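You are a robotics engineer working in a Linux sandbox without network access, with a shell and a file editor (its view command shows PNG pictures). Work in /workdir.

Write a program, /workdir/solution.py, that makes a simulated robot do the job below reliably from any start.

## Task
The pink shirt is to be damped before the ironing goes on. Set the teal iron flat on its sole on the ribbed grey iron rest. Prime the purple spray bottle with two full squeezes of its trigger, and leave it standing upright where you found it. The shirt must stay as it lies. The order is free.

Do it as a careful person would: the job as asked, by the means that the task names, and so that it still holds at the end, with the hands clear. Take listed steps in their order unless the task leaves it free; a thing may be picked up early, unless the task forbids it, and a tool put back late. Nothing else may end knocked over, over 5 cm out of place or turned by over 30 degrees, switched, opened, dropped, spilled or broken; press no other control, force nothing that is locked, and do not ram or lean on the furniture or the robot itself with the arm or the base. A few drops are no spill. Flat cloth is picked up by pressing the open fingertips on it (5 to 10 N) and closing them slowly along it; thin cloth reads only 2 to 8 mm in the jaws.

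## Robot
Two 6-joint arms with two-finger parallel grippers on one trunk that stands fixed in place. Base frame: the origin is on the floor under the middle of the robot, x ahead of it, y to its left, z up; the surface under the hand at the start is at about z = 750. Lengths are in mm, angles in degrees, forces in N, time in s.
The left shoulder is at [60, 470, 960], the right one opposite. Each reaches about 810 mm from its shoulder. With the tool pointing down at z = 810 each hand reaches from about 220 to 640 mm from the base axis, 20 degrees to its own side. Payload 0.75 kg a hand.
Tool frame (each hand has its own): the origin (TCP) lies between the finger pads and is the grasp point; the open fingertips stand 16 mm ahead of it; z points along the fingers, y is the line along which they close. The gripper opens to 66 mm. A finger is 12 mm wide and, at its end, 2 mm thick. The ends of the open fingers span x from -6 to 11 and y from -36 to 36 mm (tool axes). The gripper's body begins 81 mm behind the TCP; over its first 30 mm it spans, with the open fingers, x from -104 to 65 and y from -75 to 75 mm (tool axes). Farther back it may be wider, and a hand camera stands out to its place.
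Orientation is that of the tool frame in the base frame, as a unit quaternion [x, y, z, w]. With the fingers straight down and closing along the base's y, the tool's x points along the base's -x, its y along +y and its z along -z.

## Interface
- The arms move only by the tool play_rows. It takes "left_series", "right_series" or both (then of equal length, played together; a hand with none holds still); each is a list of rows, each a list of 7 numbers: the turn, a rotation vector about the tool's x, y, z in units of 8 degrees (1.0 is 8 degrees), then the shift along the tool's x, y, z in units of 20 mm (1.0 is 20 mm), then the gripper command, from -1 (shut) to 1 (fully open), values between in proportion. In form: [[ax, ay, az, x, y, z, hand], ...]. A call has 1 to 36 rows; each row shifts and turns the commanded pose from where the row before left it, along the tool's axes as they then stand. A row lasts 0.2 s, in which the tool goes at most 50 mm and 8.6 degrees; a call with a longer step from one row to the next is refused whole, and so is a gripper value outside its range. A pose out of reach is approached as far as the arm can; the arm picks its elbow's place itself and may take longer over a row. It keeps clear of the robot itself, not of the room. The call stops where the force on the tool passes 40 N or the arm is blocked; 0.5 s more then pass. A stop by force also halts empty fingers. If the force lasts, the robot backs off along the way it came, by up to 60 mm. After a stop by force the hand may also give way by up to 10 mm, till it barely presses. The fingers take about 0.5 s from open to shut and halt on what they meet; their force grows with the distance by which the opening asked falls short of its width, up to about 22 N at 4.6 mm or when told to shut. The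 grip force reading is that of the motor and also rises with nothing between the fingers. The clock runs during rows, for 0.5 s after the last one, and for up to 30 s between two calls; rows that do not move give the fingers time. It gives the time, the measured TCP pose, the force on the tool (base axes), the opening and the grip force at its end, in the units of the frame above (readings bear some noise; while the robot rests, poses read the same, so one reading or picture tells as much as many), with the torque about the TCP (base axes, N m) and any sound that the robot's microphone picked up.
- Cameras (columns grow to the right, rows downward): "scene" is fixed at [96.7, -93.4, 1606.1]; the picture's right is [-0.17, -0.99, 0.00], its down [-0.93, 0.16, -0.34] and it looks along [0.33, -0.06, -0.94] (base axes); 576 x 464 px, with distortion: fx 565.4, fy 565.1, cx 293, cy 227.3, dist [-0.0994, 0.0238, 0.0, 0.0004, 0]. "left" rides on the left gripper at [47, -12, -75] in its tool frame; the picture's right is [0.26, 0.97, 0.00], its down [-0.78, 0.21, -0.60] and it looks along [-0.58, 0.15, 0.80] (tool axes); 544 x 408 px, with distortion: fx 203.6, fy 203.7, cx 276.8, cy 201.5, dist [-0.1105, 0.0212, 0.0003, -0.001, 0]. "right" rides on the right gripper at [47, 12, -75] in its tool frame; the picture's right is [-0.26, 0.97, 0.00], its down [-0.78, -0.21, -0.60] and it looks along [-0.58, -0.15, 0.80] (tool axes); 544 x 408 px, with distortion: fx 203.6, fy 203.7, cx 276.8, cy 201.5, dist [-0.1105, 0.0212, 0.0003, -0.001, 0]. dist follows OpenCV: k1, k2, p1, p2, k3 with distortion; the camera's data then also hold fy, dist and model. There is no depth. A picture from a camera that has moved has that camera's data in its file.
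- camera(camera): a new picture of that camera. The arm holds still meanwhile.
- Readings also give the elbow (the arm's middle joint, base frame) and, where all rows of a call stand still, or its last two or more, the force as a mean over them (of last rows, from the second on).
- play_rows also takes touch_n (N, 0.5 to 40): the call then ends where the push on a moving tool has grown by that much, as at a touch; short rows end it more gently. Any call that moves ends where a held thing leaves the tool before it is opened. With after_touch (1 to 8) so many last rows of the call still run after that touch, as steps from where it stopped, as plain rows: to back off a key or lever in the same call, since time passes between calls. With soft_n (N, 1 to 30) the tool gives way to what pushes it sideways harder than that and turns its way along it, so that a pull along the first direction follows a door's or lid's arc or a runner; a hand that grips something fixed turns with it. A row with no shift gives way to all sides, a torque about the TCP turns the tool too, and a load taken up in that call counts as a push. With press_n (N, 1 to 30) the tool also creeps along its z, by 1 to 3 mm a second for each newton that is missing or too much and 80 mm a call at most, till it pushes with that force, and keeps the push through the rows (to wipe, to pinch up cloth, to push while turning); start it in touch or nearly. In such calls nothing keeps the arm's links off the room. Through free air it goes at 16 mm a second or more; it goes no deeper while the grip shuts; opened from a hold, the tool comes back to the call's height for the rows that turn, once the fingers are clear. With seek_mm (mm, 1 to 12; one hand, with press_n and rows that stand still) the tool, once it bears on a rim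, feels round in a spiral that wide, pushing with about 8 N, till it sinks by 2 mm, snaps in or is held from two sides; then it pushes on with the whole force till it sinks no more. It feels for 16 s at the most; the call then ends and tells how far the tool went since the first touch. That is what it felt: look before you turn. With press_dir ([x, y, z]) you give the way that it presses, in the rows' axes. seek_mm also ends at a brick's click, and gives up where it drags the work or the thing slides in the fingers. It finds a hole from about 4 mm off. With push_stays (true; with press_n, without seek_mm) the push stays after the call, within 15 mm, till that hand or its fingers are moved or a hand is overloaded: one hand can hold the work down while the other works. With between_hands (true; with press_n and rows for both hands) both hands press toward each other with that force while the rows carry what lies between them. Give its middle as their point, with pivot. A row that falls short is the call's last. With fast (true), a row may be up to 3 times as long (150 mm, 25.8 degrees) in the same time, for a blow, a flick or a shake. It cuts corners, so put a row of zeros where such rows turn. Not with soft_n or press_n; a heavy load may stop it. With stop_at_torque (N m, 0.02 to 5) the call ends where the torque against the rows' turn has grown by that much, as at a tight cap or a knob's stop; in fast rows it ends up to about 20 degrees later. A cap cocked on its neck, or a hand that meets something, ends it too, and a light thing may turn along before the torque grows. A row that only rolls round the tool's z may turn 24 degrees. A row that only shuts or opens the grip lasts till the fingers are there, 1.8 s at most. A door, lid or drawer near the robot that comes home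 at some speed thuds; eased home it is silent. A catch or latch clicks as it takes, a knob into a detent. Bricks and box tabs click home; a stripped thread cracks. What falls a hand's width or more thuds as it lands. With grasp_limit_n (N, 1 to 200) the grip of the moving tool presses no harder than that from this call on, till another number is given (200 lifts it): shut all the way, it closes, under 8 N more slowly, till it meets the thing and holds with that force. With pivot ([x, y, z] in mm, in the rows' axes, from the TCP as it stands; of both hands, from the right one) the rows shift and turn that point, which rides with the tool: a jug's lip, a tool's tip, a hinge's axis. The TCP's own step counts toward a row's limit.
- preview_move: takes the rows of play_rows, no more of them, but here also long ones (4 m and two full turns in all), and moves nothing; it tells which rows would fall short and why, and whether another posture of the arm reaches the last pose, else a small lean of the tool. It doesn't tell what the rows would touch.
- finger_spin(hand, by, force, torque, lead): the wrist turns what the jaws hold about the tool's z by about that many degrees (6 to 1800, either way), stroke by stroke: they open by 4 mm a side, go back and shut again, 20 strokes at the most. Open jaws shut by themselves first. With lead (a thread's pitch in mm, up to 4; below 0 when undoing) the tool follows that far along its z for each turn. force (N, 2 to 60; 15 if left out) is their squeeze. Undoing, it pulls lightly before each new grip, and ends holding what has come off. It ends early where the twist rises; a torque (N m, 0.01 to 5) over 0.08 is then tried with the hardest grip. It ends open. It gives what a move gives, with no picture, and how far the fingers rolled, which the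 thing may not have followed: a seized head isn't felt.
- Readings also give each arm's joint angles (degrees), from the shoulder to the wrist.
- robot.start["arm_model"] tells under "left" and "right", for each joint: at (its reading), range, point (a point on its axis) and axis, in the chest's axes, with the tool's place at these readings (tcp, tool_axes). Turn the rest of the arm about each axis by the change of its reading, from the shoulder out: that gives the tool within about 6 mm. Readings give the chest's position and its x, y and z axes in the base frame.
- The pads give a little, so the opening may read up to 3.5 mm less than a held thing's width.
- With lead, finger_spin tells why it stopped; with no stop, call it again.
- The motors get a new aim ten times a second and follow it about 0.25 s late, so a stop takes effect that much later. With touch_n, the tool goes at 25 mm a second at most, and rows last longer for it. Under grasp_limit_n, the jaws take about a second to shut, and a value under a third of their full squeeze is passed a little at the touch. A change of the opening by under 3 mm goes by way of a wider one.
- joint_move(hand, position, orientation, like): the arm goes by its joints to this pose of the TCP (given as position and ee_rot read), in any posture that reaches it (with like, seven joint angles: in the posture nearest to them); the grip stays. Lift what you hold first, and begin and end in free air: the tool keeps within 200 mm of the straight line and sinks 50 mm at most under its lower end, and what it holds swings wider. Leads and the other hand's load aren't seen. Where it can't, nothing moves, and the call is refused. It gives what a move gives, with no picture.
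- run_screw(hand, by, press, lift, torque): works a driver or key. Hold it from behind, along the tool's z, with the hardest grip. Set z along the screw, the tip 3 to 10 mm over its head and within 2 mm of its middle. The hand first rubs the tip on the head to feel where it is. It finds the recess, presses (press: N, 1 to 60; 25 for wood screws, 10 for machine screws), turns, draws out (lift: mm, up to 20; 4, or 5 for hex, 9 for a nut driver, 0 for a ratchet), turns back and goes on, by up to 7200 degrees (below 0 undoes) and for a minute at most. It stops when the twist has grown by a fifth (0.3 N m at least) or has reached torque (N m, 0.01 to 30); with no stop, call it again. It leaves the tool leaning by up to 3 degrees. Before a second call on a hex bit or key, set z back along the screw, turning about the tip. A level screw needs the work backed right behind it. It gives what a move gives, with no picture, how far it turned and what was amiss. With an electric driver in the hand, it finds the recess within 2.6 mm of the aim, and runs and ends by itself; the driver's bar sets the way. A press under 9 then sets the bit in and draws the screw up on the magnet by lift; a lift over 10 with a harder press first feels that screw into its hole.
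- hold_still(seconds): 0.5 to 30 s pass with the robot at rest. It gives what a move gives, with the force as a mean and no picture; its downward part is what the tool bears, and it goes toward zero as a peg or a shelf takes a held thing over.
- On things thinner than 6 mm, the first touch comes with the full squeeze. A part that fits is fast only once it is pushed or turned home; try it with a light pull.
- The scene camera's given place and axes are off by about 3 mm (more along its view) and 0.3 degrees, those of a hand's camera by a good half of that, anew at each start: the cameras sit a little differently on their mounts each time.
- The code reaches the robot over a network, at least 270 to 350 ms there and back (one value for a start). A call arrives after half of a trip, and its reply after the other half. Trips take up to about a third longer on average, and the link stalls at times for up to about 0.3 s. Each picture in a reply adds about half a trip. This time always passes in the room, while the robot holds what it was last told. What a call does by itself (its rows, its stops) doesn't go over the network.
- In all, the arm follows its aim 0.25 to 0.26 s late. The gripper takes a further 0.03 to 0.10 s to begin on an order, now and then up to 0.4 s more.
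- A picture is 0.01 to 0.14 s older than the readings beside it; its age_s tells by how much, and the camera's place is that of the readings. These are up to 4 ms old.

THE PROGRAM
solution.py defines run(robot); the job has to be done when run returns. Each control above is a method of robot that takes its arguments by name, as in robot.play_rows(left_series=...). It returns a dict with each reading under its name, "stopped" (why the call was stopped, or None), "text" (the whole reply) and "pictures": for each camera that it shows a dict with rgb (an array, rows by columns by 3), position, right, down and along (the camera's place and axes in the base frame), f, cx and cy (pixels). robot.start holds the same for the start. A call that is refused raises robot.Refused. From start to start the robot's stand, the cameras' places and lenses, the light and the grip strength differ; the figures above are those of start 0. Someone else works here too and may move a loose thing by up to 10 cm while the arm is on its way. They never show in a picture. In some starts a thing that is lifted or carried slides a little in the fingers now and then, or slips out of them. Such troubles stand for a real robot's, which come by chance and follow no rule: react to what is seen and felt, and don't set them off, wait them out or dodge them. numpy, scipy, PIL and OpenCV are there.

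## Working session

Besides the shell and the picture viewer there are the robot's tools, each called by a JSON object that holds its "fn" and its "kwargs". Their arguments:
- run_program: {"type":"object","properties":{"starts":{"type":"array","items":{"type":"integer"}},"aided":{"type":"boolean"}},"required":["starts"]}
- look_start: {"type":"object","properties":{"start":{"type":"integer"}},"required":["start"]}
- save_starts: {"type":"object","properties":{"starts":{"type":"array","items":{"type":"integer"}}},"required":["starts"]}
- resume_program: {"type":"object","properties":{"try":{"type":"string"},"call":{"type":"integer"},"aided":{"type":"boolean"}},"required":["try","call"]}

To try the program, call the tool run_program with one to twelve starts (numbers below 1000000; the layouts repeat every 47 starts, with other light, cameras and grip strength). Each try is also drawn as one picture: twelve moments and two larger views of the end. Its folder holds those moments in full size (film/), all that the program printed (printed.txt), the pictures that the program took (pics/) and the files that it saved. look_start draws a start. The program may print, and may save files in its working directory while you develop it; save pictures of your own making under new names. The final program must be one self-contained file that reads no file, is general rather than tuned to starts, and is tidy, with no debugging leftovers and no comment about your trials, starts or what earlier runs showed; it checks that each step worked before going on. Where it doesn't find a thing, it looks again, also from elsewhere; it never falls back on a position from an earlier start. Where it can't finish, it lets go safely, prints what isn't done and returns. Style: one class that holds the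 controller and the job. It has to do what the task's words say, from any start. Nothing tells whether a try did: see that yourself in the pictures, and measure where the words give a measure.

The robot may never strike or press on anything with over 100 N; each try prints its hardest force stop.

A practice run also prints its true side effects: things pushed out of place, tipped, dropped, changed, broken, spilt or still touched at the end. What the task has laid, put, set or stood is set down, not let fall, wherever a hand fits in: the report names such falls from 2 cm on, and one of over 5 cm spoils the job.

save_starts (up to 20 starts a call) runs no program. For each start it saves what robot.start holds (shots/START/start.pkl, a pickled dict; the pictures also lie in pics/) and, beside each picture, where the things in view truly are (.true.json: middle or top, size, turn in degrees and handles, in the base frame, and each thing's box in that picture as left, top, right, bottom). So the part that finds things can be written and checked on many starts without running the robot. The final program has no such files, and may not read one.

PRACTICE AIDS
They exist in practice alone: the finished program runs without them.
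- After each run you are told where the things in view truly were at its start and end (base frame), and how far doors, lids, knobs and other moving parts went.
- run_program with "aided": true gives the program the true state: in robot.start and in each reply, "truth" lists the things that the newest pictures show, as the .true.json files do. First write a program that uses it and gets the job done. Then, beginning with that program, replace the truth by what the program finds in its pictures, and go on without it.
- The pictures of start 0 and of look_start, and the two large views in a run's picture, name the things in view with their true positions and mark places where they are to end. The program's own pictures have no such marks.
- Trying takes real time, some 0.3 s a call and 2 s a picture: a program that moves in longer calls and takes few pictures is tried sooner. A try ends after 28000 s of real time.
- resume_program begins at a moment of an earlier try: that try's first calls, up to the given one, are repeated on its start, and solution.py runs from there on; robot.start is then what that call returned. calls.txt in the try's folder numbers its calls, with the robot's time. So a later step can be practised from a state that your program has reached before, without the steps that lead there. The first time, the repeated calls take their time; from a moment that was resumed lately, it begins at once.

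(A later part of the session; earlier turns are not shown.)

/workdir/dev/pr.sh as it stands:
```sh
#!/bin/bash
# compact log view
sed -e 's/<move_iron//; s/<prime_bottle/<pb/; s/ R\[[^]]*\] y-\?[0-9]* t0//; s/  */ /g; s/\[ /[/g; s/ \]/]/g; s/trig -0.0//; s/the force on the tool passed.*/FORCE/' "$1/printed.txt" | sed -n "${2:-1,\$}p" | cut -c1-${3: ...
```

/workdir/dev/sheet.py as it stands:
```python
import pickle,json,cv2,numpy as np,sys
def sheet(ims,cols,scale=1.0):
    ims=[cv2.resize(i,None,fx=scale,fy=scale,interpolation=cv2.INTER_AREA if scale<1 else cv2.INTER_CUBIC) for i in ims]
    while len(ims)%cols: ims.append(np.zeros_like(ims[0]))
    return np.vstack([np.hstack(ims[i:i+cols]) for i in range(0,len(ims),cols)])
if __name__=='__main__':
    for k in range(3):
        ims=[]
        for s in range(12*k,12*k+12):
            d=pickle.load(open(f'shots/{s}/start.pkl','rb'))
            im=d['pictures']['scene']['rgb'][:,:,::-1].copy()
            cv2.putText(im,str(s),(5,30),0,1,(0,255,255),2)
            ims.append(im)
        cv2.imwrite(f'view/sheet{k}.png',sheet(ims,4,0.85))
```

```bash
cd /workdir; dev/pr.sh runs/017_start1 1,34 220; cat dev/ev.py | head -40; python dev/ev.py runs/017_start1 2,3,4 3 1; ls runs/017_start1/film
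```

```text
 . 3.8 settle<park<overviews<survey l n15 [297.8 493.1 1089.4] F [-4 2 -3] w 66.1 0.0 [-6.6 -22.6 107. 1.2 95.5 -6.6] I[560, -7, 817] y179 t6 z745 B[550, 108, 862] y-90 t0  
 settled True [2.2 -3.1 0.6 1.1 0.2 0.1] sag [1. 0.4 -0.4 -0.9 0.1 1.4]
 . 7.2 settle<park<overviews<survey r n13 [297.5 -488.3 1089.8] F [0 1 1] w 66.2 0.0 [-5.2 -22.7 107. 1. 95.6 -5.] I[560, -7, 817] y179 t6 z745  
 settled True [2.5 -1.7 0.2 -1. 0.2 0.1] sag [0.4 0.5 -0.4 -0.8 0. 0.2]
PIC 0 scene overviews<survey I[560, -7, 817] y179 t6 z745 
 search 3 [557.4 -0.9 759.1] yaw 178.6 tilt 5.7 share 0.92
 search 4 [553.1 104.9 750.] yaw 89.9 tilt 0.0 share 0.84
 search 7 [463.1 -123.2 750.] yaw 90.0 tilt 0.0 share 0.81
PREVIEW every row is in reach
PLAN right [-35. 40. 180.] 9 [463.1 -128.2 761.] yaw 90.0 tilt 0.0
 . 28.4 take_iron r n21 [524.3 -43.6 923.4] F [-8 -8 -2] w 54.2 0.0 [44.4 32.7 80.4 -15.5 22. 71.5] I[560, -7, 817] y179 t6 z745 B[550, 108, 862] y-90 t0  
PIC 1 right take_iron I[560, -7, 817] y179 t6 z745 B[550, 108, 862] y-90 t0 
 track [551. -6.3 760.] yaw 176.5 tilt 8.9 share 0.77 change [-6.4 -5.4 0.9 2.2 2.7 -2.3]
 . 31.4 settle<take_iron r n7 [557.1 -32.2 887.8] F [-7 -7 0] w 54.2 0.1 [42.6 41.7 71. -11. 22.3 71.1] I[560, -7, 817] y179 t6 z745 B[550, 108, 862] y-90 t0  
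 . 33.0 settle<take_iron r n4 [557.6 -31.4 888.9] F [-3 -3 -2] w 54.2 0.0 [42.6 41.7 71. -10.8 22. 71.] I[560, -7, 817] y179 t6 z745 B[550, 108, 862] y-90 t0  
 . 34.7 settle<take_iron r n4 [557.4 -33.4 886.8] F [14 14 -2] w 54.2 0.1 [42.4 41.7 71.4 -10.3 21.9 70.1] I[560, -7, 817] y179 t6 z745 B[550, 108, 862] y-90 t0  
 . 36.3 settle<take_iron r n4 [557.3 -33.1 889.9] F [3 4 -4] w 54.2 0.1 [42.4 41.4 71.4 -10.1 22. 70.2] I[560, -7, 817] y179 t6 z745 B[550, 108, 862] y-90 t0  
 settled True [0.6 0.1 1.8 0. -0.2 0.1] sag [-0.2 -1.2 0. 0. -0.2 -0.2]
PIC 2 right take_iron I[560, -7, 817] y179 t6 z745 B[550, 108, 862] y-90 t0 
 track [551.5 -6.6 761.1] yaw 176.3 tilt 8.6 share 0.78 change [0.5 -0.3 1.1 -0. -0.3 -0.2]
 . 39.2 settle<take_iron r n7 [585.4 -14.1 868.2] F [-2 -3 -1] w 54.2 0.3 [42.1 50.2 59.3 -9.6 24.6 69.4] I[560, -7, 817] y179 t6 z745 B[550, 108, 862] y-90 t0  
 . 40.9 settle<take_iron r n4 [583.5 -15.1 860.9] F [14 12 0] w 54.2 0.1 [42.1 50.4 60.2 -10. 23.6 69.5] I[560, -7, 817] y179 t6 z745 B[550, 108, 862] y-90 t0  
 settled True [0.1 1.2 0.7 -0. 0.3 -0.1] sag [-0. -0.6 -0.3 0.1 0. -0.1]
PIC 3 right take_iron I[560, -7, 817] y179 t6 z745 B[550, 108, 862] y-90 t0 
 track [551. -7. 760.7] yaw 177.2 tilt 8.9 share 0.71 change [-0.5 -0.4 -0.4 -0.5 0.5 0.9]
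 settled True [0.6 2.1 0.1 -0.5 0.7 0.8] sag [-0. -0.6 -0.3 0.1 0. -0.1]
 . 43.2 take_iron r n4 [582.9 -14.3 862.] F [8 8 0] w 32.1 32.6 [42.2 50.3 60.3 -10. 23.4 70.] I[560, -8, 817] y178 t6 z745 B[550, 108, 862] y-90 t0  
PIC 4 right take_iron I[560, -8, 817] y178 t6 z745 B[550, 108, 862] y-90 t0 
 track [551.5 -7.4 761.4] yaw 176.4 tilt 8.9 share 0.74 change [0.4 -0.4 0.7 0.3 -0.1 -0.8]
PIC 5 scene carry_iron I[560, -8, 817] y178 t6 z745 B[550, 108, 862] y-90 t0 
 . 49.9 carry_iron r n23 [526.8 -87.8 869.7] F [12 16 -2] w 32.7 33.2 [51.8 43.3 73.5 -56.6 51.5 147.2] I[520, -72, 820] y137 t4 z753 B[550, 108, 862] y-90 t0  
 sag [-0. -0.6 0.3 0.2 0.2 0.3] err [-2.3 -3.8 -5.5 -0.3 0.6 -0.6]
 . 51.7 settle<carry_iron r n5 [532.9 -81. 891.8] F [11 14 -6] w 0.1 23.5 [51.7 43.2 68.8 -53.4 54.5 143.] I[535, -62, 819] y136 t7 z745 B[550, 108, 862] y-90 t0  
 sag [0. -2. 0.2 -0.2 -0.2 0.2] err [-2.2 -2.7 -7.6 -0.8 0.4 0.1]
"""ev.py RUN pics [cols] [scale]: pictures with the fits drawn in"""
import sys,pickle; sys.path.insert(0,'dev')
import G,numpy as np,cv2,viz
from sheet import sheet
run=sys.argv[1]; L=pickle.load(open(run+'/log.pkl','rb')); EV=pickle.load(open(run+'/ev.pkl','rb')); H=pickle.load(open(run+'/hid.pkl','rb'))
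S={len(s[0]):s for s in (G.iron_shape(),G.bottle_shape(),G.rest_shape())}
ims=[]
for i in eval('['+sys.argv[2]+']'):
    tag,c,r,st=L[i]; p=dict(r['pictures'][c])
    p['hidden']=H[i] if i in H else np.zeros(p['rgb'].shape[:2],np.uint8)
    im=viz.whole(G,p,[(S[n],out[0]) for k,n,g,out in EV if k==i],f'{i} {c} {tag}')
    if i in H: cv2.drawContours(im,cv2.findContours(H[i].astype(np.uint8),cv2.RETR_LIST,cv2.CHAIN_APPROX_NONE)[0],-1,(0,255,255),1)
    ims.append(cv2.copyMakeBorder(im,0,464-im.shape[0],0,576-im.shape[1],0))
cv2.imwrite('view/log.png',sheet(ims,int(sys.argv[3]) if len(sys.argv)>3 else 3,float(sys.argv[4]) if len(sys.argv)>4 else 1))
00_0s.png
01_7s.png
02_8s.png
03_23s.png
04_28s.png
05_35s.png
06_41s.png
07_44s.png
08_50s.png
09_57s.png
10_62s.png
11_62s.png
```

View /workdir/view/log.png

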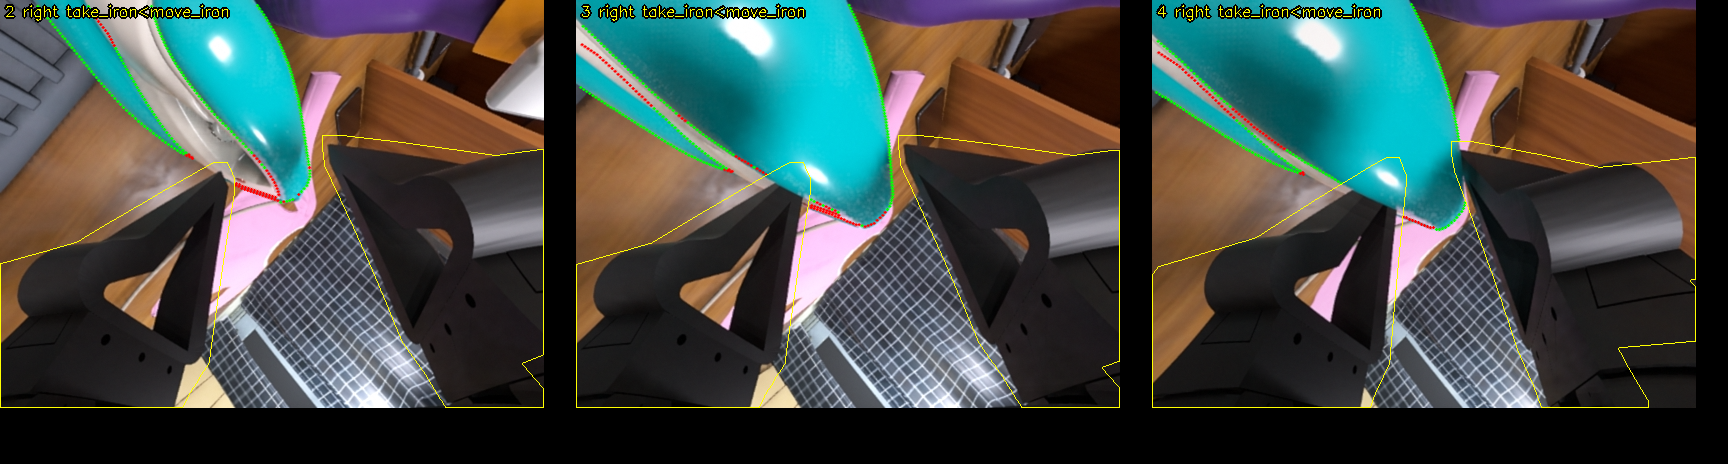

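```bash
cd /workdir; grep -n "w 0.1" runs/017_start1/printed.txt | cut -c1-420; python dev/ev.py runs/017_start0 1,2,4,6,9,13 3 1; cp view/log.png view/a.png;  python dev/ev.py runs/017_start2 1,2,4,6,8,10 3 1
```

```text
33:  . 51.7 settle<carry_iron<move_iron r n5 [532.9 -81.  891.8] F [11 14 -6] w 0.1 23.5 [ 51.7  43.2  68.8 -53.4  54.5 143. ]  I[535, -62, 819] y136 t7 z745 B[550, 108, 862] y-90 t0 R[459, -131, 755] y-90 t0 trig -0.0 
35:  . 52.8 settle<carry_iron<move_iron r n4 [532.9 -80.8 892. ] F [-2 -4 -1] w 0.1 24.0 [ 51.7  43.2  68.8 -53.4  54.4 143. ]  I[535, -62, 819] y136 t7 z745 B[550, 108, 862] y-90 t0 R[459, -131, 755] y-90 t0 trig -0.0 ['stopped in row 1 (right hand): the held thing left the tool; the commanded pose is now the measured one']
```

View /workdir/view/a.png

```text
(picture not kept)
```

View /workdir/view/log.png

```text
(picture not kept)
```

```bash
cd /workdir; sed -n '/# The iron/,/# The bottle/p' src/job.py
```

```text
    # The iron

    def iron_is_set(self):
        iron = inverse(self.places["rest"]) @ self.places["iron"]
        x, y, _ = carry(iron, (5, 0, 0))
        return abs(x) < 20 and abs(y) < 14 and abs(iron[1, 0]) < 0.14 and tilt(iron) < 3.5

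    def reach(self, hand, tool):
        """The level line from the shoulder to the wrist."""
        return (carry(tool, WRIST_CENTRE) - carry(self.chest, self.models[hand]["point"][SHOULDER]))[:2]

    def overreach(self, hand, tool):
        return max(np.linalg.norm(self.reach(hand, tool)) - BEARING_REACH, 0)

    def bearable(self, hand, tool):
        """The pose, moved outward if a stretched arm's shoulder would have to raise the load to get there."""
        while self.overreach(hand, tool) and next(self.trace(hand, [tool]))[0][SHOULDER] < self.joints(hand)[SHOULDER]:
            tool = shift(*unit(self.reach(hand, tool))) @ tool
        return tool

    def iron_ways(self, bottle):
        """Straight ways for the iron onto the middle of the rest that keep it off the bottle, shortest turn first."""
        iron, rest = self.places["iron"], self.places["rest"]
        goals = [rest @ turn(z=yaw) @ shift(-5, 0, REST_HEIGHT) for yaw in (0, 180)]
        goals.sort(key=lambda goal: abs(difference(goal, iron)[5]) - 40 * unit(bottle.mean(0) - goal[:3, 3]) @ goal[:3, 0])
        for goal in goals:
            way = [iron] + between(iron, goal, 25, 12)
            gaps = [cdist(surface(self.shapes["iron"], pose), bottle).min() for pose in way]
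            if min(gaps) > min(gaps[0] - 2, 20):
                yield way

    def plan_iron(self):
        """A hand, its grasp on the handle and the iron's way to the rest."""
        iron = self.places["iron"]
        bottle = surface(self.shapes["bottle"], self.places["bottle"])
        body = self.shapes["iron"][0].mean(1)
        body = np.r_[body[body[:, 2] < 60], HEAT_DIAL]
        grasps = [shift(-19, 0, 103) @ turn(x=roll) @ turn(y=pitch) @ turn(z=flip + 180) @ self.DOWN @ shift(z=-2)
                  for roll, pitch, flip in itertools.product(range(-40, 41, 5), range(-45, 46, 5), (0, 180))]
        grasps = [grasp for grasp in grasps if hand_clearance(grasp, body, self.HANDLE_OPENING) > 7]
        hands = sorted(self.SIDE, key=lambda hand: -self.SIDE[hand] * self.places["rest"][1, 3])
        ways = list(self.iron_ways(bottle))
        for (bend, margin), way, hand in itertools.product(((68, 22), (58, 18), (48, 10)), ways, hands):
            grasps.sort(key=lambda grasp: self.overreach(hand, iron @ grasp) + 150 * grasp[2, 2] - 3 * grasp[0, 0])
            for grasp in grasps:
                tools = [pose @ grasp for pose in way]
                route = [tools[0] @ shift(z=-100), *tools, tools[-1] @ shift(z=-50)]
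                if (all(hand_clearance(tool, bottle, self.HANDLE_OPENING) > margin
                        for tool in through([self.pose(hand)] + route, 60, 30))
                        and self.can_follow(hand, route, bend)):
                    return hand, grasp, way
        raise RuntimeError("found no way to carry the iron to its rest")

    def take_iron(self, hand, grasp):
        iron = self.places["iron"]
        self.opening[hand] = self.HANDLE_OPENING
        self.go(hand, iron @ grasp @ shift(z=-100))
        for gap in (45, 0, 0):
            iron = self.spot(self.look(hand), "iron", iron)
            if np.linalg.norm(difference(iron, self.places["iron"])[:2]) > 25:
                raise RuntimeError("the iron has been moved")
            self.settle(hand, iron @ grasp @ shift(z=-gap), 2.5, pace=12)
        self.grip(hand, 44, 36, 0, 0, grasp_limit_n=200)
        if not self.holds_iron(hand):
            raise RuntimeError("the fingers missed the iron's handle")
        self.seen_grasp = inverse(self.spot(self.look(hand), "iron", iron, 20)) @ self.pose(hand)

    def holds_iron(self, hand):
        return self.opening[hand] == 0 and 20 < self.width(hand) < 42

    def carry_iron(self, hand, grasp, way):
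        """Take the iron along its way, low over the table; it slides as long as the arm is too stretched to bear it."""
        offset = shift(*difference(self.pose(hand), way[0] @ grasp)[:3])
        held = inverse(offset @ way[0]) @ self.pose(hand)
        tools = [offset @ pose @ held for pose in way]
        self.look("scene")
        sag = self.sag[hand]
        slid = np.argmin([self.overreach(hand, tool) for tool in tools])
        if slid:
            self.go(hand, *tools[1:slid + 1], pace=P["slide"])
        self.sag[hand] = sag - LOAD_SAG
        for tool in tools[slid:]:
            tool = shift(z=tools[-1][2, 3] + 18 - tool[2, 3]) @ tool
            self.settle(hand, self.bearable(hand, tool), 5, pace=10, tries=2)
            if not self.holds_iron(hand):
                raise RuntimeError("the iron slipped out of the fingers")
            seen, _ = track(self.look(hand), self.shapes["iron"], self.pose(hand) @ inverse(self.seen_grasp), (5, 5, 5, 4, 4, 4), 20)
            print("      grasp change", difference(inverse(seen) @ self.pose(hand), self.seen_grasp))
        self.settle(hand, self.bearable(hand, tool), 2.5, tries=2)

    def set_down(self, hand, unloaded_sag):
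        """Lower what the hand holds until it is borne from below, hand its weight over and let go."""
        above, shortfall = self.pose(hand), 0
        for _ in range(16):
            height = self.pose(hand)[2, 3] - 7
            self.go(hand, shift(z=height - above[2, 3]) @ above, pace=3)
            shortfall = max(shortfall + self.pose(hand)[2, 3] - height, 0)
            if shortfall > 22:
                break
        self.sag[hand] = unloaded_sag
        self.go(hand, shift(z=-2) @ self.pose(hand), pace=3)
        self.grip(hand, 27, 32, 40, self.HANDLE_OPENING)

    def move_iron(self):
        hand, grasp, way = self.plan_iron()
        try:
            self.take_iron(hand, grasp)
            unloaded_sag = self.sag[hand]
            try:
                self.carry_iron(hand, grasp, way)
            finally:
                if self.holds_iron(hand):
                    self.set_down(hand, unloaded_sag)
        finally:
            if self.opening[hand] < self.HANDLE_OPENING:
                self.grip(hand, self.HANDLE_OPENING)
            self.withdraw(hand)

    def withdraw(self, hand):
        back = self.pose(hand) @ shift(z=-50)
        self.go(hand, back, pace=10)
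        self.opening[hand] = FULL_OPENING
        self.go(hand, shift(z=50) @ moved(back, 0.15 * difference(self.parking(hand), back)), self.parking(hand))

    # The bottle
```

```bash
cd /workdir; ls; ls runs | tail -8; cat build.sh; wc -l src/*; cat src/head.py src/shapes.py
```

```text
build.sh
dev
pics
runs
shots
solution.py
src
src_v1
start0
view
015_start0
015_start1
015_start2
016_start0
016_start2
017_start0
017_start1
017_start2
#!/bin/bash
cd /workdir; cat src/head.py src/shapes.py src/geom.py src/arm.py src/job.py > dev/G.py
if [ "$1" = final ]; then cp dev/G.py solution.py; else cat dev/G.py dev/wrap.py > solution.py; fi
python -c "import ast;ast.parse(open('solution.py').read())"
   47 src/arm.py
  336 src/geom.py
   29 src/head.py
  362 src/job.py
   56 src/shapes.py
   54 src/shapes_draft.py
  884 total
"""Set the iron flat on its rest and prime the spray bottle with two squeezes of its trigger.

Things are found by fitting coloured shape models to the pictures: the scene camera tells where
they are in the room, and a hand's own camera tells where they are relative to its fingers.
Poses are 4 x 4 matrices; lengths are in mm, angles in degrees.
"""
import itertools

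import cv2
import numpy as np
from scipy.interpolate import CubicSpline, make_interp_spline
from scipy.spatial.distance import cdist
from scipy.spatial.transform import Rotation

TABLE = 750
REST_HEIGHT = 11
FULL_OPENING = 66
SHOULDER, ELBOW, WRIST = 1, 3, 5
FRICTION = np.array([0.15, 1.15, 0, 0.5, 0.2, 0.3, 0.2])  # by this much each joint trails its aim
LOAD_SAG = np.array([0, 1.5, 0, 0.4, 0, 0, 0])  # what the iron's weight adds
MOST_SAG = np.array([1, 3.2, 0, 2, 3, 4, 2])
WRIST_CENTRE = (0, 0, -200)
BEARING_REACH = 450  # with its wrist farther out than this, the shoulder cannot raise the iron
FINGER_BOXES = [((-5, 0, 8), (11, 4, 16)), ((-9, 1, -5), (13, 10, 8)), ((-15, 2, -22), (17, 16, -5)),
                ((-22, 3, -42), (21, 25, -22)), ((-28, 6, -81), (30, 36, -42))]
BODY_BOXES = [((-28, -69, -81), (30, 69, -62)), ((-104, -75, -200), (65, 75, -81)), ((30, -30, -110), (75, 30, -70))]
STANDING = (20, 20, 0.1, 0.1, 0.1, 10)  # the spread of the pose of a thing that stands on the table
OTHER, VAGUE, TEAL, PURPLE, WHITE, ORANGE, GREY, BLACK = range(1, 9)

# A loft is the left half of a part, as curves of (x, y, z) points, with the colour between each
# curve and the next. The iron's x runs to its nose, the bottle's to its nozzle; z is up from the foot.
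IRON_BODY = [
    [(-78, 0, 0), (-35, 0, 0), (10, 0, 0), (55, 0, 0), (90, 0, 0), (120, 0, 0)],
    [(-78, 47, 0), (-35, 51, 0), (10, 49, 0), (55, 37, 0), (90, 20, 0), (120, 0, 0)],
    [(-78, 49, 6), (-35, 53, 7), (10, 49, 5), (55, 37, 4), (92, 20, 5), (122, 0, 6)],
    [(-78, 51, 12), (-35, 53, 15), (11, 51, 16), (55, 40, 17), (91, 24, 17), (123, 0, 18)],
    [(-78, 50, 16), (-35, 53, 19), (10, 48, 27), (53, 35, 29), (85, 20, 31), (113, 0, 32)],
    [(-78, 47, 20), (-35, 48, 27), (9, 39, 32), (48, 26, 35), (72, 14, 37), (92, 0, 36)],
    [(-78, 44, 45), (-35, 40, 46), (10, 30, 46), (45, 26, 48), (69, 21, 49), (85, 0, 48)],
    [(-78, 0, 54), (-35, 0, 54), (10, 0, 54), (45, 0, 54), (68, 0, 54), (84, 0, 54)],
]
IRON_HANDLE = [
    [(-118, 0, 90), (-80, 0, 88), (-30, 0, 91), (15, 0, 88), (45, 0, 81), (62, 0, 76), (72, 0, 75)],
    [(-118, 12, 90), (-80, 12, 91), (-30, 12, 94), (15, 13, 91), (45, 14, 83), (62, 10, 77), (72, 0, 76)],
    [(-118, 20, 93), (-80, 17, 101), (-30, 15, 104), (15, 17, 102), (46, 18, 94), (64, 12, 82), (71, 0, 79)],
    [(-118, 18, 98), (-80, 15, 110), (-30, 14, 111), (15, 16, 108), (46, 16, 101), (64, 13, 87), (70, 0, 82)],
    [(-118, 10, 104), (-80, 9, 113), (-30, 10, 114), (15, 12, 112), (45, 10, 106), (63, 9, 93), (70, 0, 84)],
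    [(-118, 0, 105), (-80, 0, 114), (-30, 0, 117), (15, 0, 115), (46, 0, 108), (63, 0, 95), (70, 0, 86)],
]
IRON_POST = [
    [(32, 0, 52), (30, 0, 82)], [(38, 24, 48), (34, 15, 82)],
    [(66, 14, 48), (60, 12, 77)], [(87, 0, 48), (73, 0, 75)],
]
IRON_REAR = [
    [(-116, 0, 15), (-78, 0, 15)], [(-116, 46, 15), (-78, 48, 18)], [(-116, 39, 48), (-78, 44, 46)],
    [(-114, 19, 93), (-78, 15, 92)], [(-114, 0, 92), (-78, 0, 92)],
]
IRON_HEEL = [
    [(-122, 0, 11), (-116, 0, 11)], [(-124, 50, 13), (-115, 49, 12)], [(-123, 41, 49), (-113, 40, 48)],
    [(-124, 19, 98), (-116, 20, 99)], [(-124, 0, 97), (-116, 0, 97)],
]
IRON_CORD_GUARD = [
    [(-122, 0, 94), (-168, 0, 88)], [(-122, 6, 100), (-168, 4, 92)], [(-122, 0, 106), (-168, 0, 96)],
]
HEAT_DIAL = [(-21 + 20 * np.cos(angle), 20 * np.sin(angle), 64) for angle in np.arange(0, 6, 0.5)]
# A lathe is a stack of rounded rings, each (z, half length, half width, squareness).
BOTTLE_BODY = [(0, 39, 25, 2.6), (8, 40, 26, 3), (62, 40.5, 26, 3), (80, 40, 25, 2.9), (103, 29.5, 19.5, 2.7),
               (123, 19, 16.5, 2.4), (139, 13.2, 13.2, 2), (161, 13, 13, 2)]
BOTTLE_COLLAR = [(161, 16.3, 16.3, 2), (180, 16, 16, 2)]
BOTTLE_STEM = [(180, 9.7, 9.7, 2), (192, 9.2, 9.2, 2)]
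# A slab is a row of cuts through a flat part, each two (x, z) points and the half width.
BOTTLE_HEAD = [((-38.5, 183), (-39.5, 185.5), 11.3), ((-32.5, 180.5), (-32, 208), 11.3),
               ((-25.5, 185), (-29, 215), 11.3), ((-15.5, 191), (-20.5, 220), 11.3),
               ((13.5, 193), (12.5, 221.5), 11.3), ((45, 202.5), (44.5, 222.5), 11.3)]
BOTTLE_NOZZLE = [((44, 204.5), (44, 219), 7.7), ((59, 204.5), (59, 219), 7.7)]
BOTTLE_TRIGGER = [((39, 151), (43.6, 151.5), 6.4), ((40.3, 170.5), (48.6, 170.7), 6.4), ((33, 199), (41, 200), 6.4)]
REST_SLAB = [((-125, 0), (-125, 11), 65), ((125, 0), (125, 11), 65)]
# One finger of the shut gripper in tool axes, as cuts of four corners from the tip backward.
FINGER = [
    [(-1.4, 0, 15.6), (8.6, 0, 15.6), (8.4, 2.3, 15.6), (-1.4, 2, 15.6)],
    [(-21.6, 5.4, -42), (19.1, 5.1, -42), (20.5, 25, -42), (-10, 22, -42)],
    [(-26, 6.5, -56), (29, 6.5, -56), (29, 32, -56), (-12, 32, -56)],
    [(-20, 7, -66), (24, 7, -66), (24, 36, -66), (-12, 36, -66)],
    [(-14, 7, -80), (22, 7, -80), (22, 36, -80), (-12, 36, -80)],
]
```

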